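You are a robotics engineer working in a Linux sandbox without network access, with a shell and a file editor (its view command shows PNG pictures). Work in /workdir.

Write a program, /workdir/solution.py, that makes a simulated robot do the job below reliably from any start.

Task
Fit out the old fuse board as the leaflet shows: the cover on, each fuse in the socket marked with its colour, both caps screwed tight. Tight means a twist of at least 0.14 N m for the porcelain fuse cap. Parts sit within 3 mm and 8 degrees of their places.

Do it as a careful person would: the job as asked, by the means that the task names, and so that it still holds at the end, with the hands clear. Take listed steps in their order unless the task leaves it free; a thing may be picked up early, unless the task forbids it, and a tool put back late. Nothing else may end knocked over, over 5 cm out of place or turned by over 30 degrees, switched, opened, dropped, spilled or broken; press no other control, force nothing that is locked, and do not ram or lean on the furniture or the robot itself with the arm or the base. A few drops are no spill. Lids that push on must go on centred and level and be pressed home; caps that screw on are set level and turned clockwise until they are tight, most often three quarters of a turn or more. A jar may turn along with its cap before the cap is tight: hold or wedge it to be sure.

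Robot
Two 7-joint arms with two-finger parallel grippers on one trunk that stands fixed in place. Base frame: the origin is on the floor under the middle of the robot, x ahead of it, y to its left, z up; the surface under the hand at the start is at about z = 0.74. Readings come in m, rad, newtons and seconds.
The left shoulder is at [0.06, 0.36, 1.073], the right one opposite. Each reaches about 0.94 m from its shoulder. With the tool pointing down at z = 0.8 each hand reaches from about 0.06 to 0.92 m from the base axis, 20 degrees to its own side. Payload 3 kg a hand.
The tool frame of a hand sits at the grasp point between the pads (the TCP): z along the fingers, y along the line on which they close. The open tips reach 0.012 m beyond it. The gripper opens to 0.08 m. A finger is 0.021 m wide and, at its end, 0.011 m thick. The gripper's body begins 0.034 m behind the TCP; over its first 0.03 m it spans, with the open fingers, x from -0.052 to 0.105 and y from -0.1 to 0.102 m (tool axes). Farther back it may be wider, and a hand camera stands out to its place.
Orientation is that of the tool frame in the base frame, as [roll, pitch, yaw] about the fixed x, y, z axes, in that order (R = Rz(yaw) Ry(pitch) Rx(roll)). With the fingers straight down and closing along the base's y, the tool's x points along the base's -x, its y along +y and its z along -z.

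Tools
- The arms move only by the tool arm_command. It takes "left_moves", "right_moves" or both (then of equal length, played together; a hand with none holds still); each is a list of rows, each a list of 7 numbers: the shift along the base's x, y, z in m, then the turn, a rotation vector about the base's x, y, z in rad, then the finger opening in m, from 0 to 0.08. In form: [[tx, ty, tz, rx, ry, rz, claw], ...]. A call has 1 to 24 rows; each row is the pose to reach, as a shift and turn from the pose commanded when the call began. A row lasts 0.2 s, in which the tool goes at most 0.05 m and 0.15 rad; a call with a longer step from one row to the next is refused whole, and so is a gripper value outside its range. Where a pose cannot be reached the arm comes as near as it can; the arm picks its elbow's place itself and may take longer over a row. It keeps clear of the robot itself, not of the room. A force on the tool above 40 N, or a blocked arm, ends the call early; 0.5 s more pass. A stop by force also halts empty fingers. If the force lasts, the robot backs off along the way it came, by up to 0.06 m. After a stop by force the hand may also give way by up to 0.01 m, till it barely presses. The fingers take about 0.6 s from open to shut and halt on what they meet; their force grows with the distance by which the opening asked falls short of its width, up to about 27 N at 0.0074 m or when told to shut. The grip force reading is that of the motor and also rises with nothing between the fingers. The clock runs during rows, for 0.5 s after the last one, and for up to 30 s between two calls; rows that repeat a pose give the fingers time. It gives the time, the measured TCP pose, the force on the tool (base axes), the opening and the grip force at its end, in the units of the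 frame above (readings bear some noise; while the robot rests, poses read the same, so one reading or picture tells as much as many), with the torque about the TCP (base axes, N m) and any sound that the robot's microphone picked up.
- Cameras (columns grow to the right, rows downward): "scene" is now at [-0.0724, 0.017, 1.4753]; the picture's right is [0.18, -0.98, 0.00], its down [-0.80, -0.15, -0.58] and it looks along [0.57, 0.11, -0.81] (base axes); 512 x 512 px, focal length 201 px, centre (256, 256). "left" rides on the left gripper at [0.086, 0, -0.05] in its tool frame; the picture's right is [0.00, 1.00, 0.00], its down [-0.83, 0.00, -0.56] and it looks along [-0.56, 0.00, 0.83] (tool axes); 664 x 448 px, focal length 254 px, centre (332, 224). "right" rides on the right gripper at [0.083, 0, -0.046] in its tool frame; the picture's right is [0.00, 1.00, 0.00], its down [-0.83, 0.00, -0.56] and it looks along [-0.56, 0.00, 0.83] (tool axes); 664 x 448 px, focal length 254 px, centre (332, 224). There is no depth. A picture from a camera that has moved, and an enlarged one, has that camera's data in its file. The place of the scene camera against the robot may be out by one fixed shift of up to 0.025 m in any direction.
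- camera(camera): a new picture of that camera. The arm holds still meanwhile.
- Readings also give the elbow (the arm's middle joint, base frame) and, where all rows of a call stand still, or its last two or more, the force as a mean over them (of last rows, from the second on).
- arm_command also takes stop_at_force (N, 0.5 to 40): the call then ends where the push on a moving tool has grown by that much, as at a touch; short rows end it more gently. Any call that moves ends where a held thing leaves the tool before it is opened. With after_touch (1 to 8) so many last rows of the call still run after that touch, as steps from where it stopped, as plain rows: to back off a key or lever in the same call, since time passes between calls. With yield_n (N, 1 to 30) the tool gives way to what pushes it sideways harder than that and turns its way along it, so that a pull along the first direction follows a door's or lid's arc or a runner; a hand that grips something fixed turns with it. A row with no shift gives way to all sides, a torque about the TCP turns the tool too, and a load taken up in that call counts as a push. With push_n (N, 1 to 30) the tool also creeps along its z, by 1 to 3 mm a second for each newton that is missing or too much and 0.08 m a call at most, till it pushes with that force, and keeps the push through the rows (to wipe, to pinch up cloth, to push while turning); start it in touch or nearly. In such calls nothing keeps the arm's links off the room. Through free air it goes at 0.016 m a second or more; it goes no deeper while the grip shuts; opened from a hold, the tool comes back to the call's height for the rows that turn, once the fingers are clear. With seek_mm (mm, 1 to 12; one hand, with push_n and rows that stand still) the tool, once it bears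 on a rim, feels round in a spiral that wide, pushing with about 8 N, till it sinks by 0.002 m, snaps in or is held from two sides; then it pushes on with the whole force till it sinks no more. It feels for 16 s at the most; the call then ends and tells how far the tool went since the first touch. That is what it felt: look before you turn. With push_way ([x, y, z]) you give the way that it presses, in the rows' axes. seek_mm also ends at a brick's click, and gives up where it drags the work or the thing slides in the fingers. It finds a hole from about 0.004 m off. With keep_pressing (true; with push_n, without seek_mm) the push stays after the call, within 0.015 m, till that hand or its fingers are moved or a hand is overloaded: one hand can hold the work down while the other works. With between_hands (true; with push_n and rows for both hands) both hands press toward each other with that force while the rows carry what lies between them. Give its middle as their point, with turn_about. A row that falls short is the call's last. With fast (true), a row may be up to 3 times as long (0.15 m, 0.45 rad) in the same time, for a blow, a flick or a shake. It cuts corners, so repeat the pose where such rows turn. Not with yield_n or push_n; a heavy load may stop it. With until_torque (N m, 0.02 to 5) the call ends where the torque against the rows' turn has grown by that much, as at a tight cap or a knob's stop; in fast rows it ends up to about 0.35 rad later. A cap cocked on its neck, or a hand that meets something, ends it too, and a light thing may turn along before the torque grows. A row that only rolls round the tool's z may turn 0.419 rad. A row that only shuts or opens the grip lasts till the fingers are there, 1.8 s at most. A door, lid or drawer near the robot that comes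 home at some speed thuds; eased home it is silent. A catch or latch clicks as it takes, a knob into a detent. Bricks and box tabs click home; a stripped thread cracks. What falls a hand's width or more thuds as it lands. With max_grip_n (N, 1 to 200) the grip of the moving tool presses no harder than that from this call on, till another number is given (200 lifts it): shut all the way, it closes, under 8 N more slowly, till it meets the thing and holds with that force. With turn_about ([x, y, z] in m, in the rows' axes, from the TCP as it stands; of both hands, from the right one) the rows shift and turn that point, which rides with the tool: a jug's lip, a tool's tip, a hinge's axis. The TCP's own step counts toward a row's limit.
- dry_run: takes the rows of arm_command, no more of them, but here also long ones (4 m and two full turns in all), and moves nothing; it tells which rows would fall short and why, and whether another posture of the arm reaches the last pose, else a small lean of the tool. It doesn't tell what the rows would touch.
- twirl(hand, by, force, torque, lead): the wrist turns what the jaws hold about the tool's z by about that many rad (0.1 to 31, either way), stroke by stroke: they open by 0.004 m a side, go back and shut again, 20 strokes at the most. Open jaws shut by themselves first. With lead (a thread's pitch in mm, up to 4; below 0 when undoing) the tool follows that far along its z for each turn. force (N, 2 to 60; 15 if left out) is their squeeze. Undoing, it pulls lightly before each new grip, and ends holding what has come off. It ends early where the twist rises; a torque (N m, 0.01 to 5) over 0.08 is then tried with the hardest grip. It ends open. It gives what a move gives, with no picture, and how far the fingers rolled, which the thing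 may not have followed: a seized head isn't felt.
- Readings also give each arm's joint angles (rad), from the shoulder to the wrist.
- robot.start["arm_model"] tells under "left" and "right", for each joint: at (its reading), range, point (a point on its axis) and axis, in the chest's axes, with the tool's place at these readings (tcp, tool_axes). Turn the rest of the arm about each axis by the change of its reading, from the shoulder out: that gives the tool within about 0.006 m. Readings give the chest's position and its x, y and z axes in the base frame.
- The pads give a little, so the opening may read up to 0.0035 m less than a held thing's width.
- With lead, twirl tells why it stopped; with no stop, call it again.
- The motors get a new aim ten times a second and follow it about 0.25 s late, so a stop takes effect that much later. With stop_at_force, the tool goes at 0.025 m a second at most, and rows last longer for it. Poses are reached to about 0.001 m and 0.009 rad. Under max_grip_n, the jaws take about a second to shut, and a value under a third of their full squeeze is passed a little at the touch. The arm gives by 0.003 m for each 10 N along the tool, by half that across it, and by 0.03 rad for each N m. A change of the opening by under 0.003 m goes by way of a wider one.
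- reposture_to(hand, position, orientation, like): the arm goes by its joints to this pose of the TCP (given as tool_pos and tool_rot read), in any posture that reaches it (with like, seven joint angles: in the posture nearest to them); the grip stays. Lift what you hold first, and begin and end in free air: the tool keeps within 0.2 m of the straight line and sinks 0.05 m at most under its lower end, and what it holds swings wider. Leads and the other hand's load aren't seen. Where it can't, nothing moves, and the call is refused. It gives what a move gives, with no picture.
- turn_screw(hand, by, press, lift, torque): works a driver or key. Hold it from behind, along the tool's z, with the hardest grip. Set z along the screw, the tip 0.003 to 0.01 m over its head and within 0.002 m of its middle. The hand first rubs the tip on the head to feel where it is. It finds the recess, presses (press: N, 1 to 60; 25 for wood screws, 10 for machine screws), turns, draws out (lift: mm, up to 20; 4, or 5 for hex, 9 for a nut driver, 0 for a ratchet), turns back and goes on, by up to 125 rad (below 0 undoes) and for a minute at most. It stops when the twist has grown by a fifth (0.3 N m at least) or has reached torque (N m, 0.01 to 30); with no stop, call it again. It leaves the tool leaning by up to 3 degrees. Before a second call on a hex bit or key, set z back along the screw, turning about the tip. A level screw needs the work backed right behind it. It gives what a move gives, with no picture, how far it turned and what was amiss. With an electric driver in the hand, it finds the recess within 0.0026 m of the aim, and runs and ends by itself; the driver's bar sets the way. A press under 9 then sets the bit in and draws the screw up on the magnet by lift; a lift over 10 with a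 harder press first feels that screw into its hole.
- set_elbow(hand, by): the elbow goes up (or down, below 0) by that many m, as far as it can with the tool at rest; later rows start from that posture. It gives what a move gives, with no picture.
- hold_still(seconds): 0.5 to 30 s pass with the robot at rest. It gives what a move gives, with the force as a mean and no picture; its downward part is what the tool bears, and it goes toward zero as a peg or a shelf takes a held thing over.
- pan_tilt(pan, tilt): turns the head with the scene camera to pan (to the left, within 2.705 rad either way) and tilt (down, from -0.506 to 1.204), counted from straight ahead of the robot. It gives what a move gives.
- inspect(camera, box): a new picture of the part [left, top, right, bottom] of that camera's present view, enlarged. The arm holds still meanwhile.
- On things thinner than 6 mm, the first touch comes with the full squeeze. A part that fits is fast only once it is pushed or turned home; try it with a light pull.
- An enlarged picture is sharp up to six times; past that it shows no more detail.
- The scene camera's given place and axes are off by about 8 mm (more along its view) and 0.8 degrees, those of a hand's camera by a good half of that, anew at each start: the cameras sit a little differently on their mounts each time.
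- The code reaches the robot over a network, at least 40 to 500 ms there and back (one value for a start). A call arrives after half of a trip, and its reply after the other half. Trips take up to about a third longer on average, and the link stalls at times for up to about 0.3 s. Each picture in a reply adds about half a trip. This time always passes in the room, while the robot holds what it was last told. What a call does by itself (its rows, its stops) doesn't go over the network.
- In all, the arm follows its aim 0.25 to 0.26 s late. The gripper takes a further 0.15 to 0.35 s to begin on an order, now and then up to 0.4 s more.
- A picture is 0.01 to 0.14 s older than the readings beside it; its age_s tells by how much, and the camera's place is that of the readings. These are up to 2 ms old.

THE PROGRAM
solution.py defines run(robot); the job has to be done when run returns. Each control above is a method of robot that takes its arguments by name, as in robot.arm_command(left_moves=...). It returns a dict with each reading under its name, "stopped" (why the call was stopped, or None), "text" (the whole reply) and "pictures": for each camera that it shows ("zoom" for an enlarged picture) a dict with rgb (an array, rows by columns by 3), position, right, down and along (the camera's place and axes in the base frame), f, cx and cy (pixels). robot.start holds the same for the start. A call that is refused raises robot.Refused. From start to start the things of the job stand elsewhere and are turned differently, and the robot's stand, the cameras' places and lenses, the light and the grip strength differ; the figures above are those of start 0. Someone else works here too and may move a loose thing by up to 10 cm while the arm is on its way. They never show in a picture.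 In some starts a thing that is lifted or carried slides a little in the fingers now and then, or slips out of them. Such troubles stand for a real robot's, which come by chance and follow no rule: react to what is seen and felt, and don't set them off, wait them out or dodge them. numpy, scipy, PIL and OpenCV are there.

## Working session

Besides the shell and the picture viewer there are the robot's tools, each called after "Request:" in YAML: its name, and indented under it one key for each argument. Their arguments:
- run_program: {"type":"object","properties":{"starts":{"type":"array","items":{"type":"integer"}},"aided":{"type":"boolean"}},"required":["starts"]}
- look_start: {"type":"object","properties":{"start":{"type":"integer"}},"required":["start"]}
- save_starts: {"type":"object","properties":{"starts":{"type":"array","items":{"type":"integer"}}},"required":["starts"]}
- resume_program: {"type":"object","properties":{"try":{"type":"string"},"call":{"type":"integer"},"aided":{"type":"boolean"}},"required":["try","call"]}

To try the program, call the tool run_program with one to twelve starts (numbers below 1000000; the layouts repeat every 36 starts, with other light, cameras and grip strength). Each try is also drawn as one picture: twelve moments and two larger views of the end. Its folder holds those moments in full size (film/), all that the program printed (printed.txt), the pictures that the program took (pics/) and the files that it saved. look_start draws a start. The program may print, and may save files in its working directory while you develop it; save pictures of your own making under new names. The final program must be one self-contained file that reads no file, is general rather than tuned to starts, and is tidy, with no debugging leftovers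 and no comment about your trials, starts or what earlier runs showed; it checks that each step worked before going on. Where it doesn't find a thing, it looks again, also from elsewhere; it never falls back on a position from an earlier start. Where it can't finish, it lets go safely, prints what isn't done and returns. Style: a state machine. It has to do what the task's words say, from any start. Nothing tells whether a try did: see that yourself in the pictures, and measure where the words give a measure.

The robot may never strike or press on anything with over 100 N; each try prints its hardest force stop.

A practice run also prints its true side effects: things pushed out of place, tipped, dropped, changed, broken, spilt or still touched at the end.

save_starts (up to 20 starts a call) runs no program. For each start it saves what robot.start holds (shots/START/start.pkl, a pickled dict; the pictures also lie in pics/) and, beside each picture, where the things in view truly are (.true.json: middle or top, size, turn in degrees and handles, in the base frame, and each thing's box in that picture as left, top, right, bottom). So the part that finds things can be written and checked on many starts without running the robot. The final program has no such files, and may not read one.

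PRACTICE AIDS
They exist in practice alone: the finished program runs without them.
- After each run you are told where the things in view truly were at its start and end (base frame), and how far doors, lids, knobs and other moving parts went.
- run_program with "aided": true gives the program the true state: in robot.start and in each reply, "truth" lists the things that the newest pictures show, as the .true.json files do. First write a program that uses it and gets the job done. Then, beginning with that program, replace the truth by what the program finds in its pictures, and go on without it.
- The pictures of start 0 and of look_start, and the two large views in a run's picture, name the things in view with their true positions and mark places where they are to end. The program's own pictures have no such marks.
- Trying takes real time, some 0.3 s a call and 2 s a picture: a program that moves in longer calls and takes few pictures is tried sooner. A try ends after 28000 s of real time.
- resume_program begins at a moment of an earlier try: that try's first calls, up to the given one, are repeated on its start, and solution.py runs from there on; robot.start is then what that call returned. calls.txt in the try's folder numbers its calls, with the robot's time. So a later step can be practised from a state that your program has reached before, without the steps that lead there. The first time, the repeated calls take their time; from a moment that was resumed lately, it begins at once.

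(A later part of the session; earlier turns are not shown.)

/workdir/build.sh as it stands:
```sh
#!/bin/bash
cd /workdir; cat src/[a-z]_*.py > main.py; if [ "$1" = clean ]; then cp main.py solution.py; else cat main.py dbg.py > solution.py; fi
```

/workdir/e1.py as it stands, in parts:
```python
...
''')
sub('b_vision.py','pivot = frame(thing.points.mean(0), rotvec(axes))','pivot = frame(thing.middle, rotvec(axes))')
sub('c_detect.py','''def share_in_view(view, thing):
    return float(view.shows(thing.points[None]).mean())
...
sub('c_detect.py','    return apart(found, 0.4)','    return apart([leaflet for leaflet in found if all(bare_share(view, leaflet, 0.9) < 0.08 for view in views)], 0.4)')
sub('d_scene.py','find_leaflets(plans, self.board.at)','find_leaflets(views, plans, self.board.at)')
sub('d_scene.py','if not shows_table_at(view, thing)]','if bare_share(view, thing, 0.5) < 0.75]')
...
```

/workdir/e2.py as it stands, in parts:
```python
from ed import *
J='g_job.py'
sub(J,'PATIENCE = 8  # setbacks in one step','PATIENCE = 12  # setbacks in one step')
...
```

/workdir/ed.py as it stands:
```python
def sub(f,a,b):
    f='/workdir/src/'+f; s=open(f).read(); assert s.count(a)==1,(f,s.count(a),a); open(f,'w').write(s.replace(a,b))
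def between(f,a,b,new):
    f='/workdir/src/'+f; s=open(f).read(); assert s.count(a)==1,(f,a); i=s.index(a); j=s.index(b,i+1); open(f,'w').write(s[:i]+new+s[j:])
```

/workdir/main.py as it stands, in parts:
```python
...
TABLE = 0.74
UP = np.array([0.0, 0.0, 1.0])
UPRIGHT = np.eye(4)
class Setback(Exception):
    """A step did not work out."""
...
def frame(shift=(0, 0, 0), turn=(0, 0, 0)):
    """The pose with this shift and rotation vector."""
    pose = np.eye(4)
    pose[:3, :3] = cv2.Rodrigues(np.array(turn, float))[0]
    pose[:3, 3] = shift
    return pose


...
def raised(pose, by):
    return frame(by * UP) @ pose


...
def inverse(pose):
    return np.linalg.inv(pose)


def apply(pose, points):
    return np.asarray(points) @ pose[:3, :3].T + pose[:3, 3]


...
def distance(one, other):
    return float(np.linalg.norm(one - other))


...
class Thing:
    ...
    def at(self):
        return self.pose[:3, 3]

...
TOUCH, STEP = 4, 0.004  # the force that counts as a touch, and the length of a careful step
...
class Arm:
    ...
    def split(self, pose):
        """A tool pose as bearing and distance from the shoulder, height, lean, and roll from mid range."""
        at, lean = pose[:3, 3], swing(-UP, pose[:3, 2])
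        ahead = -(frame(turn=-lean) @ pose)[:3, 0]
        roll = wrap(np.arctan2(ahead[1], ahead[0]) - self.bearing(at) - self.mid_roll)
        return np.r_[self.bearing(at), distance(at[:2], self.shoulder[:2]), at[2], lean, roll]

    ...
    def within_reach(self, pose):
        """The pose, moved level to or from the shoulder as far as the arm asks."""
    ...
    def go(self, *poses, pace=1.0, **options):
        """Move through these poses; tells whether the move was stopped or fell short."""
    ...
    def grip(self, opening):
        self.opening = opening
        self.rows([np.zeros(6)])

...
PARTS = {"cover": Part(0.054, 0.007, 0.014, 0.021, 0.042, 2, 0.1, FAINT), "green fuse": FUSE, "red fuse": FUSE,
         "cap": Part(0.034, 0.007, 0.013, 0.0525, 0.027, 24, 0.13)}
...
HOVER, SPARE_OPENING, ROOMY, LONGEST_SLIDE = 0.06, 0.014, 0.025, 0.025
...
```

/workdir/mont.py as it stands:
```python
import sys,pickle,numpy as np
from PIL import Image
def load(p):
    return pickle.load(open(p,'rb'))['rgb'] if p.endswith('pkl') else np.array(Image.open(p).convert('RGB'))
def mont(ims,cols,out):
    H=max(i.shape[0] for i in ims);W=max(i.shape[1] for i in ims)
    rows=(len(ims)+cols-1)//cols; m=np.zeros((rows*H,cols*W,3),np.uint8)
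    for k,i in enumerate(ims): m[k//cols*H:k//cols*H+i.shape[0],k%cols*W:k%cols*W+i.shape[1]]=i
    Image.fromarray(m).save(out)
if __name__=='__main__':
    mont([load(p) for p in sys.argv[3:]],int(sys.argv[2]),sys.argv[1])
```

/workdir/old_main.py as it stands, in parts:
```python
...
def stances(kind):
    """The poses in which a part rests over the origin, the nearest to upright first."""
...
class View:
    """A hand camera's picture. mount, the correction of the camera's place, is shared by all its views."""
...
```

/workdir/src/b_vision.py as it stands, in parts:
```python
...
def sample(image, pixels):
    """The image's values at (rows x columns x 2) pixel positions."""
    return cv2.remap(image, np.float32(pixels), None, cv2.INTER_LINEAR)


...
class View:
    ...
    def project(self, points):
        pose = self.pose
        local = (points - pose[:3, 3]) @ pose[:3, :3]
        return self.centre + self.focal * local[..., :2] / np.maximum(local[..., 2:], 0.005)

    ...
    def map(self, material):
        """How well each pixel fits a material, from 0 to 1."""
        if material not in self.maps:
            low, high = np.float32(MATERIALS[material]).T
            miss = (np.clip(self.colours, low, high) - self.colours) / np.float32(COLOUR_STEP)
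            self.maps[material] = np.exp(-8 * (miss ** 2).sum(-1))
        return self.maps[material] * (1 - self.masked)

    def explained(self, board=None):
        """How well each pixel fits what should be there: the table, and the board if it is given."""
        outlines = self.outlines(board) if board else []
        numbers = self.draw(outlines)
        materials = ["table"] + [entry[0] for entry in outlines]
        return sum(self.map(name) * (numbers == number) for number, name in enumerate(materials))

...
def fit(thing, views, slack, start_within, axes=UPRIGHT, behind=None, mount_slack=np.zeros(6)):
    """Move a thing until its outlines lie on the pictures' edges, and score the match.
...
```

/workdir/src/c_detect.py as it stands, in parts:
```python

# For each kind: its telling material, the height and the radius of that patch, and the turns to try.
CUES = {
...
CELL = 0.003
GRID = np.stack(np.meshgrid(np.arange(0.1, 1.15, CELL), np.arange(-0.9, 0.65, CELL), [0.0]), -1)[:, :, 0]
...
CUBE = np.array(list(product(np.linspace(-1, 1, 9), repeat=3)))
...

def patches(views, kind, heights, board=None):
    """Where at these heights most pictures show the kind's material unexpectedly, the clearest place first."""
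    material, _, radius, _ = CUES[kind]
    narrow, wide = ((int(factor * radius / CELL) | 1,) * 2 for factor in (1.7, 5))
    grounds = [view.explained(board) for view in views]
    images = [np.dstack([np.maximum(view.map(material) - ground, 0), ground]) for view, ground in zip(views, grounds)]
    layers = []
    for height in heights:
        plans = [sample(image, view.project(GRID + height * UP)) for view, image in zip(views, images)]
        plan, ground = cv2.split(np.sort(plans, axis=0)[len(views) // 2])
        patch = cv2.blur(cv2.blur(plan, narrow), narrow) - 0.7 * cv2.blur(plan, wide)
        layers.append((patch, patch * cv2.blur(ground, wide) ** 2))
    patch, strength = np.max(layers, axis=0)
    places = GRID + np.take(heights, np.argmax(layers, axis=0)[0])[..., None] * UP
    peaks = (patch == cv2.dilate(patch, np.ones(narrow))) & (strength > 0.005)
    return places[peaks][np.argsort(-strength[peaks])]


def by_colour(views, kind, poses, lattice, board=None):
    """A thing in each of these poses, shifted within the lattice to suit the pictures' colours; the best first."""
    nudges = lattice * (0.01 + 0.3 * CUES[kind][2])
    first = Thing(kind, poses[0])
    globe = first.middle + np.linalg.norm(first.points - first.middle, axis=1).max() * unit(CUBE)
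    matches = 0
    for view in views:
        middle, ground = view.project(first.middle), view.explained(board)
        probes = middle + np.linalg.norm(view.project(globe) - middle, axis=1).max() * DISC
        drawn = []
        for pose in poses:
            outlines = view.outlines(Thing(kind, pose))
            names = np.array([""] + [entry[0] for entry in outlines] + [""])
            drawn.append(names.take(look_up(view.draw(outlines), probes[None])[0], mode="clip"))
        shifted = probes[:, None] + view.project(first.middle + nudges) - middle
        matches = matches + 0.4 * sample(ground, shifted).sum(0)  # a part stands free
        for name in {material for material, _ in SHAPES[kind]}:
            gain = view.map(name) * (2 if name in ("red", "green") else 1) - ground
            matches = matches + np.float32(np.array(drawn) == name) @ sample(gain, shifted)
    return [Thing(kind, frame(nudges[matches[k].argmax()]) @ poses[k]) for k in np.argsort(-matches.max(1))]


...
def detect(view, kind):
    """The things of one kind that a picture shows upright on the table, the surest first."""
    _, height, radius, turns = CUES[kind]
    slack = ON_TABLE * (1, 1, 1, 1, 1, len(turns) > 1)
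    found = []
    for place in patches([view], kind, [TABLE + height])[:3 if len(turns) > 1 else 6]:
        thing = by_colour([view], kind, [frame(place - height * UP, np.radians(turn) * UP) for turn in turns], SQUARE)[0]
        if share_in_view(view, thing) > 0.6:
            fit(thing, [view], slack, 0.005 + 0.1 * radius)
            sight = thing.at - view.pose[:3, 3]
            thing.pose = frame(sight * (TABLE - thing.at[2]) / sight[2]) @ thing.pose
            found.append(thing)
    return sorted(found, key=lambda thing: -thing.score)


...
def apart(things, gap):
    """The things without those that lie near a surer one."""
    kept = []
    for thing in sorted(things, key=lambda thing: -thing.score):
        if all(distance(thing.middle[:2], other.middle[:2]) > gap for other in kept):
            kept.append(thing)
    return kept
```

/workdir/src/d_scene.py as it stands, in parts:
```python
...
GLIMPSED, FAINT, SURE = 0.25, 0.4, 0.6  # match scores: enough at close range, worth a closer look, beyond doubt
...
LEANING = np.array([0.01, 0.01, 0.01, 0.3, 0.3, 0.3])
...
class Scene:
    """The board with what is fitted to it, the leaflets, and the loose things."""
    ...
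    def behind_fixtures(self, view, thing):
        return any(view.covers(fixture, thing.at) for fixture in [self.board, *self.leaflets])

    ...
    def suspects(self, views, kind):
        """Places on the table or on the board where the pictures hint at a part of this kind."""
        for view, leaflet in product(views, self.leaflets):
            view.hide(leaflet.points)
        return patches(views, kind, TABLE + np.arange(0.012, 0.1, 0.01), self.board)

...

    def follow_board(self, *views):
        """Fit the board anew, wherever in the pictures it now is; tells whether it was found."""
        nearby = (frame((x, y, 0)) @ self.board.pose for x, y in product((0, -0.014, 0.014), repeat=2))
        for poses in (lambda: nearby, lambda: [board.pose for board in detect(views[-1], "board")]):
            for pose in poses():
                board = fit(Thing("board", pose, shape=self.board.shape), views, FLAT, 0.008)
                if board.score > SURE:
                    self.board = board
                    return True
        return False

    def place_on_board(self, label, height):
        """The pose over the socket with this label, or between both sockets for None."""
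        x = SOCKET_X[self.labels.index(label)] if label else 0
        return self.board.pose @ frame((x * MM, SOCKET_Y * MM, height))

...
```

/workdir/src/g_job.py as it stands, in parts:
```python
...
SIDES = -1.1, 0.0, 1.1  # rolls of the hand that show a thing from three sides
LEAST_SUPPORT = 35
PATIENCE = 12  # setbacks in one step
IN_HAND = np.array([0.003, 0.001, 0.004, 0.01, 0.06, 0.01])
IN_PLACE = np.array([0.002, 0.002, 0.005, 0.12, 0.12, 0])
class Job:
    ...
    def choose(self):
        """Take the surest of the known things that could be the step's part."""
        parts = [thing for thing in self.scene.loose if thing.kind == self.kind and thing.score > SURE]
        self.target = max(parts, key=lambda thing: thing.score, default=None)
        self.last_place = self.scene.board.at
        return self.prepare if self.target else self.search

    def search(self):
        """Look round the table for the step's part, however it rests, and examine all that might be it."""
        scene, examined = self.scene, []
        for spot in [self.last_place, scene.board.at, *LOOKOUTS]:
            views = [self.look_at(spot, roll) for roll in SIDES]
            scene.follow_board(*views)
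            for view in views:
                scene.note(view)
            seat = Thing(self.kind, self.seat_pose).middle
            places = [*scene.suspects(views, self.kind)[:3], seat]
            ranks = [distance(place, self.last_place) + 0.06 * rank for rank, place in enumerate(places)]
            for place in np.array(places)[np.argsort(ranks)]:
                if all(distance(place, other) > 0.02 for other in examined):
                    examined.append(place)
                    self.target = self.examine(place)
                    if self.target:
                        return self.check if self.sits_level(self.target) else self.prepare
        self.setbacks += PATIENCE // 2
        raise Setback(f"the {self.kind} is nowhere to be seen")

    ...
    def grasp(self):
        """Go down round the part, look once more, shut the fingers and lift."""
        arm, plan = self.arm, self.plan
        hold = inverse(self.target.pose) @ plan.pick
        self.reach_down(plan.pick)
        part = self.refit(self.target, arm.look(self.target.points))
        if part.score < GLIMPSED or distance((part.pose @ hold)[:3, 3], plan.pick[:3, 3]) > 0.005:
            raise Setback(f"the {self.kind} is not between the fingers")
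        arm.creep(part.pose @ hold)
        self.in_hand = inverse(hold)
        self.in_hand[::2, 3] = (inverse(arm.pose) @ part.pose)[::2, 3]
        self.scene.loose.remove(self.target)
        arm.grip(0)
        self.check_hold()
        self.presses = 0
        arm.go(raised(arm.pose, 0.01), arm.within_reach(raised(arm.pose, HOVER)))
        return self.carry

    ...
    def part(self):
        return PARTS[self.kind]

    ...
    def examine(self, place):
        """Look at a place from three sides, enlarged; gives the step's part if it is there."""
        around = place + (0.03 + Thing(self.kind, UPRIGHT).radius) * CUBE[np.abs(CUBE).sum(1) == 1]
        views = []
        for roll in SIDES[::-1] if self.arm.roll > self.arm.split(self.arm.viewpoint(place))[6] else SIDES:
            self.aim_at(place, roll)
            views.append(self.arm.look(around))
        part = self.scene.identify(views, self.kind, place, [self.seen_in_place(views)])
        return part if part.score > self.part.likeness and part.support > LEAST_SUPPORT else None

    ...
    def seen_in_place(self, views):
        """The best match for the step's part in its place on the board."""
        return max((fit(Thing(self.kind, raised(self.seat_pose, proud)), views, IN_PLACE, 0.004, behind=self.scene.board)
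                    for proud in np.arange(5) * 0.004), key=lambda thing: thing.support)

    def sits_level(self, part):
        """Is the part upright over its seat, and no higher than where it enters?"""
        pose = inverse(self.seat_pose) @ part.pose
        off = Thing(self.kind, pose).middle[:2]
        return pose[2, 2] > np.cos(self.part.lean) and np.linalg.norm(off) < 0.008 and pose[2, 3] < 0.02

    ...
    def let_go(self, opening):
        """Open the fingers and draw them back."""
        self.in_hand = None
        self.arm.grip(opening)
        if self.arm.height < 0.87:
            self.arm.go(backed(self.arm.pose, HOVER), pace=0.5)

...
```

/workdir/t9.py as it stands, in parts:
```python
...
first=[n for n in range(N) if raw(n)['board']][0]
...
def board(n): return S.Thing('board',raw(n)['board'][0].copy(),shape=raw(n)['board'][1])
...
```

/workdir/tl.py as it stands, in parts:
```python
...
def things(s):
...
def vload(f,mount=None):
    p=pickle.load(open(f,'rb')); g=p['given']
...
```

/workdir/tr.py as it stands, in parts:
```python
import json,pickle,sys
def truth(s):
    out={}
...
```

```bash
cd /workdir && sed -n 453,476p runs/040_start26/log.txt | cut -c1-220; echo; sed -n 609,660p runs/040_start26/log.txt | cut -c1-260 | grep -v fit; echo; grep -n -A9 " DRAG" runs/040_start17/log.txt runs/040_start24/log.txt runs/040_start1/log.txt runs/040_start13/log.txt | cut -c1-260 | sed 's/runs.040_//; s/.log.txt//' | grep -v -E "v[0-9]+ whole"
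```

```text
469.2 APPROACH [('cap', 'red')]
      491.5 arm_command 2 rows  pos [0.3626, 0.0745, 1.1201] gap 0.0798 F [0.4, 0.3, 0.4] Tz 0.03 W-1.4  
      494.6 reposture_to 0 rows  pos [0.3624, 0.0746, 1.12] gap 0.0798 F [0.5, 0.5, -0.1] Tz 0.02 W-0.1 J[1.0, -0.1, 0.1, 2.1, -0.2, 1.2, 1.6]  
      498.8 arm_command 13 rows  pos [0.5654, -0.0319, 0.8782] gap 0.0474 F [0.3, 0.2, 0.3] Tz 0.00 W0.0  
    v072 whole
      fit[refit] cap score 0.72 at [0.5665, -0.0304, 0.7913] moved [ 0.1  0.1 -0.1] tilt 1.0
   loose: [('stand', [0.414, 0.053], 0.99), ('cover', [1.119, -0.586], 0.45), ('cap', [0.401, 0.079], 0.42), ('cap', [0.567, -0.03], 0.72)]
498.8 GRASP [('cap', 'red')]
      501.4 arm_command 1 rows  pos [0.5652, -0.0308, 0.8781] gap 0.0474 F [-0.4, 0.5, -0.6] Tz -0.01 W0.0  
      504.4 arm_command 2 rows {'stop_at_force': 4} pos [0.5656, -0.0315, 0.8225] gap 0.0474 F [-0.3, 0.3, 0.1] Tz -0.03 W0.0  
    v073 zoom
      fit[refit] cap score 0.47 at [0.5665, -0.0313, 0.7919] moved [-0.1 -0.8  0.6] tilt 1.0
      506.0 arm_command 3 rows {'stop_at_force': 4} pos [0.5664, -0.0317, 0.8185] gap 0.0474 F [-1.0, 0.1, 0.0] Tz -0.02 W0.0  
      507.8 arm_command 1 rows  pos [0.5659, -0.0312, 0.8188] gap 0.0326 F [-3.1, -0.3, 1.4] Tz 0.01 W0.0  
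      509.3 arm_command 2 rows  pos [0.5667, -0.0316, 0.8785] gap 0.0329 F [-0.1, 0.0, -16.9] Tz -0.01 W0.0  
509.3 CARRY [('cap', 'red')]
   INJECT drop in carry 1 of 2
      511.2 arm_command 5 rows  pos [0.6133, -0.0707, 0.8765] gap 0.0422 F [0.1, 1.0, 0.3] Tz 0.02 W0.0  
      512.7 arm_command 1 rows  pos [0.613, -0.0708, 0.876] gap 0.0002 F [-1.1, 0.2, -0.7] Tz 0.04 W0.0  
  !! Setback('the arm did not get to its pose')
512.7 RECOVER [('cap', 'red')]
      514.2 arm_command 1 rows  pos [0.613, -0.0708, 0.876] gap 0.0398 F [-0.3, -0.2, 0.3] Tz 0.03 W0.0  
   loose: [('stand', [0.414, 0.053], 0.99), ('cover', [1.119, -0.586], 0.45), ('cap', [0.401, 0.079], 0.42)]
514.2 SEARCH [('cap', 'red')]

671.9 PREPARE [('cap', 'red')]
671.9 PREPARE [('cap', 'red')]
671.9 DRAG [('cap', 'red')]
   INJECT drag [-0.025 -0.024 -0.   ]
      682.0 arm_command 12 rows  pos [0.6614, 0.1014, 0.8461] gap 0.0000 F [0.4, -0.4, 0.0] Tz -0.01 W0.1  
      684.8 arm_command 2 rows {'stop_at_force': 4} pos [0.6598, 0.1012, 0.7946] gap 0.0000 F [-0.7, 0.4, 0.5] Tz -0.01 W0.1  
      686.3 arm_command 4 rows {'stop_at_force': 4} pos [0.6596, 0.1019, 0.7894] gap 0.0000 F [-0.1, 0.0, -0.1] Tz -0.02 W0.1  
      687.8 arm_command 4 rows {'stop_at_force': 4} pos [0.6599, 0.1022, 0.7853] gap 0.0000 F [-0.8, -0.6, 2.9] Tz 0.01 W0.1  
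      689.2 arm_command 5 rows {'stop_at_force': 4} pos [0.6601, 0.102, 0.7853] gap 0.0000 F [-0.4, -0.1, 0.5] Tz 0.03 W0.1 stopped in row 4 (right hand): the force on the tool changed by as much as was asked; the  
      693.1 arm_command 16 rows {'push_n': 4, 'push_way': [0, 0, -1]} pos [0.6351, 0.0782, 0.7732] gap 0.0000 F [0.1, -0.4, 0.0] Tz 0.01 W0.1  
      695.1 arm_command 6 rows  pos [0.6346, 0.0779, 0.8333] gap 0.0000 F [-0.7, 0.1, 0.1] Tz -0.01 W0.1  
695.1 SEARCH [('cap', 'red')]
      696.8 arm_command 5 rows  pos [0.6354, 0.0772, 1.0492] gap 0.0000 F [-0.2, -0.2, -0.6] Tz -0.02 W0.2  
      699.9 arm_command 12 rows  pos [0.4262, 0.1856, 1.0512] gap 0.0801 F [0.2, 0.1, 0.6] Tz -0.03 W0.3  
    v107 whole
      702.7 arm_command 9 rows  pos [0.4491, -0.062, 1.0503] gap 0.0801 F [0.3, 0.5, 0.1] Tz 0.00 W0.6  
    v108 whole
      705.7 arm_command 9 rows  pos [0.6819, -0.1524, 1.0491] gap 0.0801 F [0.1, -0.1, 0.0] Tz -0.03 W0.6  
    v109 whole
      712.1 arm_command 1 rows  pos [0.7207, -0.132, 1.0505] gap 0.0801 F [-0.7, 0.5, 0.1] Tz -0.01 W0.5  
    v110 zoom
      715.0 arm_command 9 rows  pos [0.4835, -0.0384, 1.0501] gap 0.0801 F [0.1, 0.3, -0.2] Tz 0.01 W0.8  
    v111 zoom
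      717.8 arm_command 9 rows  pos [0.4603, 0.2154, 1.0494] gap 0.0801 F [-1.1, 0.0, -0.8] Tz 0.01 W0.5  
    v112 zoom
   IDENTIFY v110 at [0.679 0.108 0.752] -> score 0.71 support 132 middle [0.668 0.103 0.757] z-axis [ 0.713  0.701 -0.018] tilt 91
      TRUTH [0.668, 0.103, 0.757] yaw 134.0 tilt 90 [0.74, 0.774]
      TRUTH [0.615, -0.054, 0.809] yaw -126.0 tilt 0 [0.792, 0.825]
   loose: [('stand', [0.414, 0.053], 0.99), ('cap', [0.653, 0.094], 0.66)]
   cpu 12.2
717.8 PREPARE [('cap', 'red')]
717.8 DRAG [('cap', 'red')]
   INJECT drag [-0.025 -0.025 -0.   ]
      732.6 arm_command 12 rows  pos [0.6649, 0.0989, 0.8464] gap 0.0002 F [0.4, 0.3, -0.6] Tz 0.02 W0.2  
      735.4 arm_command 2 rows {'stop_at_force': 4} pos [0.663, 0.0985, 0.7938] gap 0.0002 F [1.3, 0.1, -0.3] Tz 0.00 W0.2  
      736.9 arm_command 4 rows {'stop_at_force': 4} pos [0.6641, 0.0985, 0.7892] gap 0.0002 F [0.2, -0.1, 0.6] Tz 0.02 W0.2  
      738.4 arm_command 4 rows {'stop_at_force': 4} pos [0.6636, 0.0986, 0.7853] gap 0.0002 F [1.0, 0.3, 2.4] Tz 0.02 W0.2  
      739.7 arm_command 5 rows {'stop_at_force': 4} pos [0.664, 0.0994, 0.7853] gap 0.0002 F [-0.8, -0.6, 0.9] Tz 0.01 W0.2 stopped in row 3 (right hand): the force on the tool changed by as much as was asked; the  
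      743.5 arm_command 16 rows {'push_n': 4, 'push_way': [0, 0, -1]} pos [0.639, 0.0739, 0.7761] gap 0.0002 F [0.0, -0.4, 0.2] Tz -0.01 W0.2  
      745.7 arm_command 7 rows  pos [0.639, 0.0738, 0.8357] gap 0.0002 F [0.5, 0.1, 0.1] Tz -0.02 W0.2  
745.7 SEARCH [('cap', 'red')]
      747.4 arm_command 5 rows  pos [0.6386, 0.0739, 1.0508] gap 0.0002 F [0.8, -0.8, -0.3] Tz 0.03 W0.2  
      750.5 arm_command 12 rows  pos [0.4298, 0.1831, 1.0497] gap 0.0800 F [-0.1, -1.4, -0.8] Tz -0.02 W0.5  
    v113 whole
      753.4 arm_command 9 rows  pos [0.4519, -0.0633, 1.0488] gap 0.0800 F [-0.3, 1.1, -0.3] Tz 0.04 W0.8  
    v114 whole
      756.4 arm_command 9 rows  pos [0.6836, -0.1559, 1.0505] gap 0.0800 F [0.2, 0.0, -0.3] Tz -0.03 W0.7  

start17:124:111.3 DRAG [('green fuse', 'green')]
start17-125-   INJECT drag [-0.021  0.028  0.   ]
start17-126-      119.1 arm_command 11 rows  pos [0.5084, 0.0948, 0.8337] gap 0.0000 F [-0.1, 0.5, 0.1] Tz 0.00 W-0.4  
start17-127-      121.8 arm_command 2 rows {'stop_at_force': 4} pos [0.5081, 0.0953, 0.7829] gap 0.0000 F [-0.1, -0.2, 0.1] Tz -0.03 W-0.4  
start17-128-      123.4 arm_command 5 rows {'stop_at_force': 4} pos [0.5072, 0.094, 0.7736] gap 0.0000 F [0.3, 0.1, 0.4] Tz -0.03 W-0.4  
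start17-129-      124.8 arm_command 3 rows {'stop_at_force': 4} pos [0.5078, 0.0942, 0.7731] gap 0.0000 F [0.9, -0.4, -0.6] Tz 0.01 W-0.4 stopped in row 3 (right hand): the force on the tool changed by as much as was asked; the  
start17-130-      128.7 arm_command 16 rows {'push_n': 4, 'push_way': [0, 0, -1]} pos [0.4862, 0.1217, 0.773] gap 0.0000 F [1.0, -2.4, 6.8] Tz 0.01 W-0.4  
start17-131-      130.5 arm_command 6 rows  pos [0.487, 0.1225, 0.833] gap 0.0000 F [0.2, 0.3, 0.7] Tz 0.02 W-0.4  
start17-132-130.5 SEARCH [('green fuse', 'green')]
start17-133-      132.1 arm_command 5 rows  pos [0.4868, 0.1236, 1.0503] gap 0.0000 F [0.2, 0.6, -0.5] Tz -0.02 W-0.5  
--
start17:411:399.1 DRAG [('cap', 'green')]
start17-412-   INJECT drag [0.035 0.    0.   ]
start17-413-      411.1 arm_command 14 rows  pos [0.4402, 0.0013, 0.8492] gap 0.0000 F [0.1, -0.8, -0.2] Tz -0.01 W-0.4  
start17-414-      413.9 arm_command 2 rows {'stop_at_force': 4} pos [0.4401, -0.0, 0.7935] gap 0.0000 F [0.2, -0.2, -0.3] Tz -0.06 W-0.4  
start17-415-      415.3 arm_command 4 rows {'stop_at_force': 4} pos [0.4375, 0.0005, 0.7857] gap 0.0000 F [-0.4, 0.2, 0.1] Tz 0.02 W-0.4  
start17-416-      416.4 arm_command 3 rows {'stop_at_force': 4} pos [0.4375, 0.0006, 0.7852] gap 0.0000 F [-1.2, -0.3, -0.2] Tz 0.01 W-0.4 stopped in row 3 (right hand): the force on the tool changed by as much as was asked; the  
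start17-417-      420.2 arm_command 16 rows {'push_n': 4, 'push_way': [0, 0, -1]} pos [0.4716, 0.0003, 0.779] gap 0.0000 F [0.1, 0.2, 0.5] Tz 0.01 W-0.3  
start17-418-      422.0 arm_command 6 rows  pos [0.473, -0.0011, 0.8376] gap 0.0000 F [0.5, -0.4, 0.7] Tz 0.00 W-0.4  
start17-419-   cpu 5.0
start17-420-422.0 SEARCH [('cap', 'green')]
--
start17:549:567.8 DRAG [('cap', 'red')]
start17-550-   INJECT drag [0.035 0.    0.   ]
start17-551-      575.7 arm_command 11 rows  pos [0.4377, 0.0013, 0.844] gap 0.0000 F [-0.3, 0.3, 0.2] Tz -0.02 W0.3  
start17-552-      578.3 arm_command 2 rows {'stop_at_force': 4} pos [0.4378, -0.0004, 0.7942] gap 0.0000 F [-0.7, -0.5, 0.3] Tz 0.00 W0.3  
start17-553-      579.7 arm_command 4 rows {'stop_at_force': 4} pos [0.4389, -0.0005, 0.7878] gap 0.0000 F [-0.3, -0.2, 0.5] Tz -0.01 W0.3  
start17-554-      581.0 arm_command 4 rows {'stop_at_force': 4} pos [0.4397, -0.0005, 0.7851] gap 0.0000 F [0.0, -0.8, 0.1] Tz 0.00 W0.3 stopped in row 3 (right hand): the force on the tool changed by as much as was asked; the  
start17-555-      584.8 arm_command 16 rows {'push_n': 4, 'push_way': [0, 0, -1]} pos [0.4745, -0.0009, 0.7758] gap 0.0000 F [1.0, 0.1, 3.2] Tz 0.02 W0.2  
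start17-556-      586.8 arm_command 7 rows  pos [0.4734, -0.0003, 0.8353] gap 0.0000 F [0.4, 1.2, -0.5] Tz 0.03 W0.3  
start17-557-   cpu 4.4
start17-558-586.8 SEARCH [('cap', 'red')]
--
start24:127:125.2 DRAG [('green fuse', 'green')]
start24-128-   INJECT drag [ 0.011 -0.033  0.   ]
start24-129-   INJECT drag [-0.011  0.033  0.   ]
start24-130-      137.4 arm_command 8 rows  pos [0.6544, 0.066, 0.8498] gap 0.0000 F [0.2, 0.0, -0.3] Tz 0.00 W0.1  
start24-131-      140.2 arm_command 2 rows {'stop_at_force': 4} pos [0.6586, 0.0629, 0.7974] gap 0.0000 F [-0.9, -0.3, 0.4] Tz 0.03 W0.1  
start24-132-      141.8 arm_command 4 rows {'stop_at_force': 4} pos [0.6583, 0.0645, 0.7928] gap 0.0000 F [-1.0, -0.2, 0.1] Tz 0.05 W0.0  
start24-133-      143.3 arm_command 4 rows {'stop_at_force': 4} pos [0.6575, 0.0649, 0.7895] gap 0.0000 F [-1.1, -0.1, 2.3] Tz 0.04 W0.0  
start24-134-      144.8 arm_command 5 rows {'stop_at_force': 4} pos [0.6579, 0.0657, 0.789] gap 0.0000 F [-0.7, 0.7, 0.6] Tz 0.02 W0.0 stopped in row 4 (right hand): the force on the tool changed by as much as was asked; the  
start24-135-      148.7 arm_command 16 rows {'push_n': 4, 'push_way': [0, 0, -1]} pos [0.6476, 0.0983, 0.766] gap 0.0000 F [-0.5, 0.1, -0.2] Tz 0.05 W0.0  
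start24-136-      150.9 arm_command 7 rows  pos [0.6479, 0.0978, 0.8257] gap 0.0000 F [-0.5, 0.3, 0.3] Tz -0.05 W0.0  
--
start24:508:521.2 DRAG [('cap', 'red')]
start24-509-   INJECT drag [0.035 0.    0.   ]
start24-510-      533.7 arm_command 15 rows  pos [0.6029, 0.1149, 0.8435] gap 0.0001 F [0.4, -0.2, 0.2] Tz 0.02 W-0.4  
start24-511-      536.4 arm_command 2 rows {'stop_at_force': 4} pos [0.604, 0.1172, 0.794] gap 0.0001 F [0.3, 0.7, -0.4] Tz -0.03 W-0.3  
start24-512-      538.0 arm_command 4 rows {'stop_at_force': 4} pos [0.6053, 0.1179, 0.789] gap 0.0001 F [0.3, -0.7, -0.3] Tz 0.02 W-0.3  
start24-513-      540.0 arm_command 5 rows {'stop_at_force': 4} pos [0.6042, 0.1174, 0.7851] gap 0.0001 F [0.0, -0.5, 0.6] Tz -0.01 W-0.3 stopped in row 5 (right hand): the force on the tool changed by as much as was asked; the  
start24-514-      544.0 arm_command 16 rows {'push_n': 4, 'push_way': [0, 0, -1]} pos [0.6398, 0.1179, 0.7771] gap 0.0001 F [0.4, 0.5, 1.4] Tz -0.01 W-0.3  
start24-515-      546.0 arm_command 6 rows  pos [0.6396, 0.1179, 0.8379] gap 0.0001 F [-0.5, 0.1, -0.2] Tz -0.06 W-0.3  
start24-516-   cpu 4.2
start24-517-546.0 SEARCH [('cap', 'red')]
--
start13:164:131.8 DRAG [('green fuse', 'green')]
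start13-165-   INJECT drag [-0.024 -0.025  0.   ]
start13-166-   INJECT drag [0.024 0.025 0.   ]
start13-167-   INJECT drag [-0.042 -0.043  0.   ]
start13-168-   INJECT drag [0.042 0.043 0.   ]
start13-169-  !! Setback('there is no way to take the green fuse where it is')
start13-170-131.8 RECOVER [('green fuse', 'green')]
start13-171-      137.5 arm_command 1 rows  pos [0.791, -0.5503, 1.0531] gap 0.0797 F [0.1, 0.4, -0.4] Tz -0.02 W0.2  
start13-172-   loose: [('cap', [0.724, -0.26], 1.0), ('stand', [0.52, 0.019], 0.94), ('cap', [0.647, 0.086], 0.79), ('red fuse', [0.45, 0.128], 0.67), ('green fuse', [0.999, -0.331], 0.84)]
start13-173-137.5 SEARCH [('green fuse', 'green')]
--
start13:199:162.9 DRAG [('green fuse', 'green')]
start13-200-   INJECT drag [-0.024 -0.025  0.   ]
start13-201-   INJECT drag [0.024 0.025 0.   ]
start13-202-   INJECT drag [-0.042 -0.043  0.   ]
start13-203-   INJECT drag [0.042 0.043 0.   ]
start13-204-  !! Setback('there is no way to take the green fuse where it is')
start13-205-162.9 RECOVER [('green fuse', 'green')]
start13-206-      168.2 arm_command 1 rows  pos [0.7918, -0.1547, 1.0528] gap 0.0797 F [-0.3, 0.6, -0.2] Tz -0.05 W0.1  
start13-207-   loose: [('cap', [0.725, -0.258], 0.99), ('stand', [0.52, 0.021], 0.84), ('cap', [0.647, 0.086], 0.79), ('red fuse', [0.45, 0.128], 0.67), ('green fuse', [0.999, -0.331], 0.86)]
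start13-208-168.2 SEARCH [('green fuse', 'green')]
--
start13:258:204.4 DRAG [('green fuse', 'green')]
start13-259-   INJECT drag [-0.024 -0.025  0.   ]
start13-260-   INJECT drag [0.024 0.025 0.   ]
start13-261-   INJECT drag [-0.042 -0.043  0.   ]
start13-262-   INJECT drag [0.042 0.043 0.   ]
start13-263-  !! Setback('there is no way to take the green fuse where it is')
start13-264-204.4 GIVE_UP [('green fuse', 'green')]
start13-265-204.4 FINISH [('green fuse', 'green')]
start13-266-      210.4 arm_command 1 rows  pos [0.7898, -0.1572, 1.0507] gap 0.0797 F [-0.2, 0.3, 0.3] Tz -0.02 W0.4  
```

```bash
cd /workdir && export OMP_NUM_THREADS=1 OPENBLAS_NUM_THREADS=1 && cat > e21.py <<'EOF'
from ed import *
sub('b_vision.py','''    def explained(self, board=None):
        """How well each pixel fits what should be there: the table, and the board if it is given."""
        outlines = self.outlines(board) if board else []
''','''    def explained(self, known):
        """How well each pixel fits what should be there: the table, and the known things on it."""
        outlines = list(chain(*map(self.outlines, known)))
''')
between('c_detect.py','# For each kind: its telling material','CELL = ','''# For each kind: its telling materials, the height and the radius of that patch, and the turns to try.
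CUES = {
    "board": (["slate"], 0.02, 0.09, np.arange(0, 360, 10)),
    "cover": (["brown"], 0.025, 0.055, np.arange(0, 180, 10)),
    "stand": (["blue"], 0.04, 0.016, np.arange(0, 180, 10)),
    "green fuse": (["green"], 0.034, 0.014, [0]),
    "red fuse": (["red"], 0.034, 0.014, [0]),
    "cap": (["porcelain", "brass"], 0.026, 0.017, [0]),
}
''')
between('c_detect.py','def patches(','def by_colour','''def patches(views, kind, heights, known=()):
    """Where at these heights most pictures show the kind's materials unexpectedly, the clearest place first."""
    materials, _, radius, _ = CUES[kind]
    narrow, wide = ((int(factor * radius / CELL) | 1,) * 2 for factor in (1.7, 5))
    grounds = [view.explained(known) for view in views]
    images = [np.dstack([np.max([view.map(name) - ground for name in materials], axis=0, initial=0), ground])
              for view, ground in zip(views, grounds)]
    levels, layers = [GRID + (TABLE + height) * UP for height in heights], []
    for level in levels:
        plans = [sample(image, view.project(level)) for view, image in zip(views, images)]
        plan, ground = cv2.split(np.sort(plans, axis=0)[len(views) // 2])
        patch = cv2.blur(cv2.blur(plan, narrow), narrow) - 0.7 * cv2.blur(plan, wide)
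        layers.append((patch, patch * cv2.blur(ground, wide) ** 2))
    patch, strength = np.max(layers, axis=0)
    places = np.choose(np.argmax(layers, axis=0)[0][..., None], levels)
    peaks = (patch == cv2.dilate(patch, np.ones(narrow))) & (strength > 0.005)
    return places[peaks][np.argsort(-strength[peaks])]


''')
sub('c_detect.py','def by_colour(views, kind, poses, lattice, board=None):','def by_colour(views, kind, poses, lattice, known=()):')
sub('c_detect.py','view.project(first.middle), view.explained(board)','view.project(first.middle), view.explained(known)')
sub('c_detect.py','patches([view], kind, [TABLE + height])','patches([view], kind, [height])')
between('d_scene.py','        return patches(views, kind, TABLE','    def follow_board','''        over_board = (np.abs(apply(inverse(self.board.pose), GRID)[..., :2]) < (0.11, 0.075)).all(-1, keepdims=True)
        heights = [np.where(over_board, height, min(height, 0.032)) for height in np.arange(0.012, 0.1, 0.01)]
        return patches(views, kind, heights, self.known)

    def identify(self, views, kind, place, likely):
        """The part near this place, in whichever pose fits all pictures best; the likely one is tried as well."""
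        middle = Thing(kind, UPRIGHT).middle
        turns = Rotation.random(1500 if kind == "cover" else 300, random_state=0).as_rotvec()
        guesses = by_colour(views, kind, [frame(place, turn) @ frame(-middle) for turn in turns], CUBE, self.known)[:6]
        guesses += [Thing(kind, guess.pose @ frame(middle, (np.pi, 0, 0)) @ frame(-middle)) for guess in guesses]
        for guess, within in product([*guesses, likely], (0.01, 0.004)):
            fit(guess, views, LEANING, within, behind=self.board)
        return max([guess for guess in guesses if not self.is_fitted(guess)] + [likely],
                   key=lambda thing: thing.support * (1.3 if thing is likely else 1))

    @property
    def known(self):
        return [thing for thing in self.loose if thing.kind == "stand" and thing.score > SURE] + [self.board]

    def is_fitted(self, part):
        """Is this one of the parts that are already on the board?"""
        seats = [self.place_on_board(label, PARTS[kind].seat) for label, kind in self.fitted.items() if kind == part.kind]
        return any(distance(Thing(part.kind, seat).middle, part.middle) < 0.025 for seat in seats)

''')
sub('g_job.py','place, [self.seen_in_place(views)])','place, self.seen_in_place(views))')
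between('g_job.py','            seat = Thing(self.kind, self.seat_pose).middle','        self.setbacks += PATIENCE // 2','''            places = [place for place in scene.suspects(views, self.kind) if worth_a_look(place)][:3]
            places.append(Thing(self.kind, self.seat_pose).middle)
            ranks = [distance(place, self.last_place) + 0.06 * rank for rank, place in enumerate(places)]
            for place in filter(worth_a_look, np.array(places)[np.argsort(ranks)]):
                examined.append(place)
                self.target = self.examine(place)
                if self.target:
                    return self.check if self.sits_level(self.target) else self.prepare
''')
sub('g_job.py','''examine all that might be it."""
        scene, examined''','''examine all that might be it."""
        def worth_a_look(place):
            return (any(distance(place, arm.shoulder) < ARMS_LENGTH for arm in self.arms)
                    and all(distance(place, other) > 0.02 for other in examined))

        scene, examined''')
sub('g_job.py','LEAST_SUPPORT = 35\n','LEAST_SUPPORT = 35\nARMS_LENGTH = 0.97\n')
sub('g_job.py','''        arm.go(raised(arm.pose, 0.01), arm.within_reach(raised(arm.pose, HOVER)))
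''','''        if arm.go(raised(arm.pose, 0.01), stop_at_force=2 * TOUCH):
            self.let_go(plan.grip.opening)
            raise Setback(f"the {self.kind} does not come free")
        arm.go(arm.within_reach(raised(arm.pose, HOVER - 0.01)))
''')
EOF
python3 e21.py && ./build.sh && cat > w2.py <<'EOF'
import sys
from tl import *
cases=pickle.load(open('cases2.pkl','rb'))
ranks=[]
for c in cases[int(sys.argv[2])::2]:
    if c['kind'] not in sys.argv[1]: continue
    V=[vload(f"{c['run']}/v{n:03d}.pkl") for n in c['views']]
    sc=S.Scene(S.Thing('board',c['board'][0],shape=c['board'][1])); sc.leaflets=[S.Thing('leaflet',q) for q in c['leaflets']]
    sc.loose=S.apart([t for v in V for t in S.detect(v,'stand') if t.score>0.6 and not sc.behind_fixtures(v,t)],0.03)
    T=c['truths']
    t0=time.time(); sus=sc.suspects(V,c['kind']); dt=time.time()-t0
    sus=[s for s in sus if min(S.distance(s,np.array([0.06,y,1.073])) for y in (0.36,-0.36))<0.97]
    out=[]
    for t in T:
        d=np.linalg.norm(np.array(sus).reshape(-1,3)-t[0],axis=1); k=np.nonzero(d<0.035)[0]
        out.append((int(k[0]) if len(k) else 99, round(float(d[k[0]])*1000) if len(k) else -1, t)); ranks.append(out[-1][0])
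    if max(o[0] for o in out)>=len(out) or '-v' in sys.argv: print(c['run'][5:],c['kind'][:5],c['views'][0],'n',len(sus),len(sc.loose),out,np.array(sus[:3]).tolist().__repr__()[:0],np.round(sus[:3],2).tolist(),flush=True)
r=np.array(ranks); print(len(r),'rank0',(r==0).sum(),'<2',(r<2).sum(),'<3',(r<3).sum(),'<6',(r<6).sum(),'miss',(r==99).sum())
EOF
(python3 w2.py "cap cover green fuse red fuse" 0 > a.out 2>&1 &  python3 w2.py "cap cover green fuse red fuse" 1 > b.out 2>&1; wait); cat a.out b.out; ls t*.py; head -20 t9.py t10.py | head -80
```

```text
039_start31 cover 19 n 1 1 [(99, -1, ((0.491, 0.24, 0.801), 90.0))]  [[0.49, 0.24, 0.75]]
040_start13 green 31 n 0 1 [(99, -1, ((0.981, -0.349, 0.751), 90.0))]  []
040_start26 cap 66 n 32 1 [(2, 6, ((0.665, 0.106, 0.757), 90.0))]  [[0.96, -0.49, 0.75], [0.54, -0.02, 0.79], [0.66, 0.1, 0.75]]
040_start26 cap 89 n 35 1 [(1, 8, ((0.665, 0.106, 0.757), 90.0))]  [[0.96, -0.49, 0.75], [0.66, 0.1, 0.75], [0.45, 0.02, 0.76]]
040_start26 cap 113 n 26 1 [(1, 11, ((0.688, 0.114, 0.761), 153.0))]  [[0.45, 0.02, 0.77], [0.69, 0.11, 0.75], [0.38, 0.09, 0.76]]
040_start8 cap 36 n 23 1 [(1, 7, ((0.289, -0.239, 0.756), 180.0))]  [[0.39, -0.03, 0.75], [0.28, -0.24, 0.75], [0.37, 0.09, 0.77]]
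040_start8 cap 57 n 24 1 [(1, 9, ((0.289, -0.239, 0.756), 180.0))]  [[0.38, -0.03, 0.75], [0.28, -0.23, 0.75], [0.66, 0.22, 0.77]]
040_start8 cap 99 n 17 1 [(3, 4, ((0.289, -0.239, 0.756), 180.0))]  [[0.39, -0.73, 0.75], [0.52, -0.77, 0.75], [0.42, -0.84, 0.77]]
040_start8 cap 120 n 36 1 [(1, 11, ((0.289, -0.239, 0.756), 180.0))]  [[0.39, -0.03, 0.75], [0.28, -0.23, 0.75], [0.42, -0.13, 0.83]]
040_start8 cap 144 n 26 1 [(1, 9, ((0.289, -0.239, 0.756), 180.0))]  [[0.39, -0.03, 0.75], [0.28, -0.23, 0.75], [0.63, 0.23, 0.76]]
040_start8 cap 186 n 15 1 [(3, 4, ((0.289, -0.239, 0.756), 180.0))]  [[0.39, -0.73, 0.75], [0.52, -0.77, 0.75], [0.42, -0.84, 0.77]]
70 rank0 54 <2 65 <3 66 <6 68 miss 2
036_start12 cover 25 n 1 0 [(99, -1, ((0.61, -0.329, 0.801), 90.0))]  [[0.6, -0.33, 0.76]]
036_start12 cap 113 n 28 1 [(1, 6, ((0.664, -0.153, 0.756), 0.0))]  [[0.49, -0.62, 0.75], [0.66, -0.15, 0.76], [0.61, -0.67, 0.75]]
040_start13 green 16 n 2 1 [(99, -1, ((0.981, -0.349, 0.751), 90.0))]  [[0.72, -0.05, 0.76], [0.72, -0.01, 0.76]]
040_start13 green 37 n 2 1 [(99, -1, ((0.981, -0.349, 0.751), 90.0))]  [[0.73, -0.01, 0.76], [0.71, -0.05, 0.76]]
040_start26 cap 57 n 31 1 [(1, 8, ((0.665, 0.106, 0.757), 90.0))]  [[0.96, -0.49, 0.75], [0.66, 0.1, 0.75], [0.45, 0.02, 0.76]]
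040_start26 cap 74 n 34 1 [(1, 8, ((0.665, 0.106, 0.757), 90.0))]  [[0.96, -0.49, 0.75], [0.66, 0.1, 0.75], [0.45, 0.02, 0.77]]
040_start26 cap 92 n 31 1 [(1, 5, ((0.665, 0.106, 0.757), 90.0))]  [[0.96, -0.49, 0.75], [0.66, 0.11, 0.75], [0.45, 0.02, 0.76]]
040_start8 cap 48 n 29 1 [(1, 11, ((0.289, -0.239, 0.756), 180.0))]  [[0.38, -0.03, 0.75], [0.28, -0.23, 0.75], [0.4, 0.22, 0.77]]
040_start8 cap 69 n 28 1 [(11, 19, ((0.289, -0.239, 0.756), 180.0))]  [[0.38, -0.03, 0.75], [0.5, 0.23, 0.77], [0.26, 0.14, 0.75]]
040_start8 cap 111 n 34 1 [(99, -1, ((0.289, -0.239, 0.756), 180.0))]  [[0.39, -0.03, 0.75], [0.46, -0.12, 0.8], [0.32, 0.23, 0.77]]
040_start8 cap 135 n 28 1 [(1, 11, ((0.289, -0.239, 0.756), 180.0))]  [[0.39, -0.03, 0.75], [0.28, -0.23, 0.75], [0.4, 0.22, 0.77]]
040_start8 cap 153 n 31 1 [(11, 19, ((0.289, -0.239, 0.756), 180.0))]  [[0.39, -0.03, 0.75], [0.38, -0.01, 0.76], [0.26, 0.14, 0.75]]
040_start8 cap 198 n 26 1 [(99, -1, ((0.289, -0.239, 0.756), 180.0))]  [[0.38, -0.03, 0.75], [0.46, -0.12, 0.8], [0.38, -0.71, 0.75]]
72 rank0 52 <2 65 <3 65 <6 65 miss 5
t1.py
t10.py
t11.py
t12.py
t13.py
t14.py
t15.py
t16.py
t17.py
t18.py
t19.py
t2.py
t3.py
t4.py
t5.py
t6.py
t7.py
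t8.py
t9.py
tl.py
tr.py
==> t9.py <==
from tl import *
import sys,glob
run=sys.argv[1]; s=int(run.split('start')[1])
B=[t for t in things(s) if t.kind=='board'][0]
raw=lambda n: pickle.load(open(f'runs/{run}/v{n:03d}.pkl','rb'))
N=len(glob.glob(f'runs/{run}/v*.pkl'))
first=[n for n in range(N) if raw(n)['board']][0]
cal=[first-5,first-3,first-1]
later=[n for n in range(first,min(N,first+24)) if raw(n)['focal']<300]
def board(n): return S.Thing('board',raw(n)['board'][0].copy(),shape=raw(n)['board'][1])
def vw(n,m):
    v=vload(f'runs/{run}/v{n:03d}.pkl',m); r=raw(n)
    if r['in_hand'] is not None: v.hide(S.Thing(r['step'][0][0],r['tool']@r['in_hand']).points)
    return v
for extra in ([],later[:1],later[:2]):
    m=np.zeros(6); b=board(first)
    vs=[vw(n,m) for n in cal]
    for w in (0.015,0.004): S.fit(b,vs,S.FLAT,w,mount_slack=np.repeat((0.004,0.006),3))
    if extra:
        vs+=[vw(n,m) for n in extra]

==> t10.py <==
from tl import *
import glob,re,sys
kind=sys.argv[1]; who=sys.argv[2]
for run in sorted(glob.glob('runs/01[78]*')):
    L=open(run+'/log.txt').read().split('\n'); n=None; out=[]
    for l in L:
        m=re.match(r'\s+v(\d+)',l)
        if m: n=int(m[1]); new=True
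        m=re.search(r'fit\[%s\] %s score (\S+) at (\[.*?\])'%(who,kind),l)
        if m and new:
            new=False
            v=vload(f'{run}/v{n:03d}.pkl'); at=eval(m[2]); r=pickle.load(open(f'{run}/v{n:03d}.pkl','rb'))
            if who=='measure_hold':
                t=S.fit(S.Thing(kind,r['tool']@r['in_hand']),[v],S.IN_HAND,0.003,r['tool'],S.Thing('board',r['board'][0],shape=r['board'][1]))
            else: t=S.fit(S.Thing(kind,S.frame(at)),[v],S.FLAT*(1,1,1,1,1,0),0.003)
            out.append('v%d %s>%.2f d%.1f'%(n,m[1],t.score,S.distance(t.at,np.array(at))*1000))
    print(run[5:],' | '.join(out[:9]))
```

```bash
cd /workdir && export OMP_NUM_THREADS=1 OPENBLAS_NUM_THREADS=1 && cat > e22.py <<'EOF'
from ed import *
sub('d_scene.py','''        heights = [np.where(over_board, height, min(height, 0.032)) for height in np.arange(0.012, 0.1, 0.01)]
''','''        tallest = max(Thing(kind, stance).middle[2] for stance in stances(kind)) + 0.01
        heights = [np.where(over_board, height, min(height, tallest)) for height in np.arange(0.012, 0.1, 0.01)]
''')
sub('g_job.py','ARMS_LENGTH = 0.97','ARMS_LENGTH = 1.0')
EOF
python3 e22.py; ./build.sh; cat bak/src_e20/[a-z]_*.py > old_main.py; cat > w4.py <<'EOF'
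import sys,glob,re
from tl import *
import old_main as O
tot={'old':[0,0,0],'new':[0,0,0]}
runs=sorted(glob.glob('runs/03[0-9]*'))[int(sys.argv[1])::2]
for run in runs:
    s=int(run.split('start')[1])%36
    try: caps=[t for t in things(s) if t.kind=='cap']
    except Exception as e: continue
    for n in (0,2,4):
        try: v=vload(f'{run}/v{n:03d}.pkl')
        except Exception: continue
        if v.focal>300: continue
        vo=O.View.__new__(O.View); vo.__dict__.update(v.__dict__)
        r={}
        for name,d in (('old',O.detect(vo,'cap')),('new',S.detect(v,'cap'))):
            hit=[any(S.distance(t.at,c.at)<0.015 and t.score>0.6 for t in d) for c in caps]
            fp=[t for t in d if t.score>0.6 and all(S.distance(t.at,c.at)>0.015 for c in caps)]
            tot[name][0]+=sum(hit); tot[name][1]+=len(fp); tot[name][2]+=len(caps); r[name]=(hit,len(fp))
        if r['old']!=r['new']: print(run,n,r,flush=True)
print(tot)
EOF
(python3 w4.py 0 > a.out 2>&1 &  python3 w4.py 1 > b.out 2>&1; wait); cat a.out b.out
```

```text
runs/038_start200 0 {'old': ([True, True], 1), 'new': ([True, True], 0)}
{'old': [72, 7, 84], 'new': [72, 6, 84]}
runs/036_start14 0 {'old': ([True, True], 0), 'new': ([True, False], 0)}
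{'old': [64, 3, 74], 'new': [63, 3, 74]}
```

```bash
cd /workdir && export OMP_NUM_THREADS=1 OPENBLAS_NUM_THREADS=1 && cat > w4.py <<'EOF'
import sys,glob,re
from tl import *
runs=sorted(glob.glob('runs/03[0-9]*'))[int(sys.argv[1])::2]
for run in runs:
    s=int(run.split('start')[1])%36
    caps=[t for t in things(s) if t.kind=='cap']
    for n in (0,2,4):
        try: v=vload(f'{run}/v{n:03d}.pkl')
        except Exception: continue
        if v.focal>300: continue
        d=S.detect(v,'cap')
        for t in d:
            if t.score>0.6 and all(S.distance(t.at,c.at)>0.015 for c in caps):
                near=min(truth(s),key=lambda q:S.distance(np.array(q['centre'][:2]),t.at[:2]))
                print(run,n,t.at,round(t.score,2),round(t.support),near['name'],near['centre'],flush=True)
        if '036_start14' in run and n==0: print([c.at for c in caps],S.patches([v],'cap',[0.026])[:10])
EOF
(python3 w4.py 0 > a.out 2>&1 &  python3 w4.py 1 > b.out 2>&1; wait); cat a.out b.out
```

```text
runs/038_start40 0 [ 0.87 -0.07  0.74] 1.0 17 porcelain fuse cap [0.876, -0.088, 0.756]
runs/038_start40 2 [ 0.86 -0.08  0.74] 1.0 17 porcelain fuse cap [0.876, -0.088, 0.756]
runs/038_start40 4 [0.58 0.18 0.74] 0.85 12 porcelain fuse cap [0.595, 0.189, 0.756]
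runs/039_start22 0 [ 0.83 -0.07  0.74] 0.95 16 porcelain fuse cap [0.809, -0.062, 0.756]
runs/039_start22 2 [ 0.82 -0.05  0.74] 0.93 15 porcelain fuse cap [0.809, -0.062, 0.756]
runs/039_start22 4 [0.57 0.13 0.74] 0.95 15 porcelain fuse cap [0.577, 0.112, 0.756]
[array([ 0.52, -0.01,  0.74]), array([ 0.59, -0.08,  0.74])] [[ 0.51 -0.01  0.77]
 [ 0.38 -0.6   0.77]
 [ 0.5  -0.64  0.77]
 [ 0.49  0.13  0.77]
 [ 0.47  0.23  0.77]
 [ 0.74 -0.59  0.77]
 [ 0.59 -0.08  0.77]
 [ 0.41 -0.72  0.77]
 [ 0.36  0.09  0.77]
 [ 0.63  0.01  0.77]]
runs/038_start201 2 [0.84 0.02 0.74] 0.99 16 porcelain fuse cap [0.819, 0.02, 0.756]
runs/038_start201 4 [0.52 0.2  0.74] 0.92 14 porcelain fuse cap [0.519, 0.182, 0.756]
runs/038_start201 4 [0.83 0.03 0.74] 0.69 7 porcelain fuse cap [0.819, 0.02, 0.756]
```

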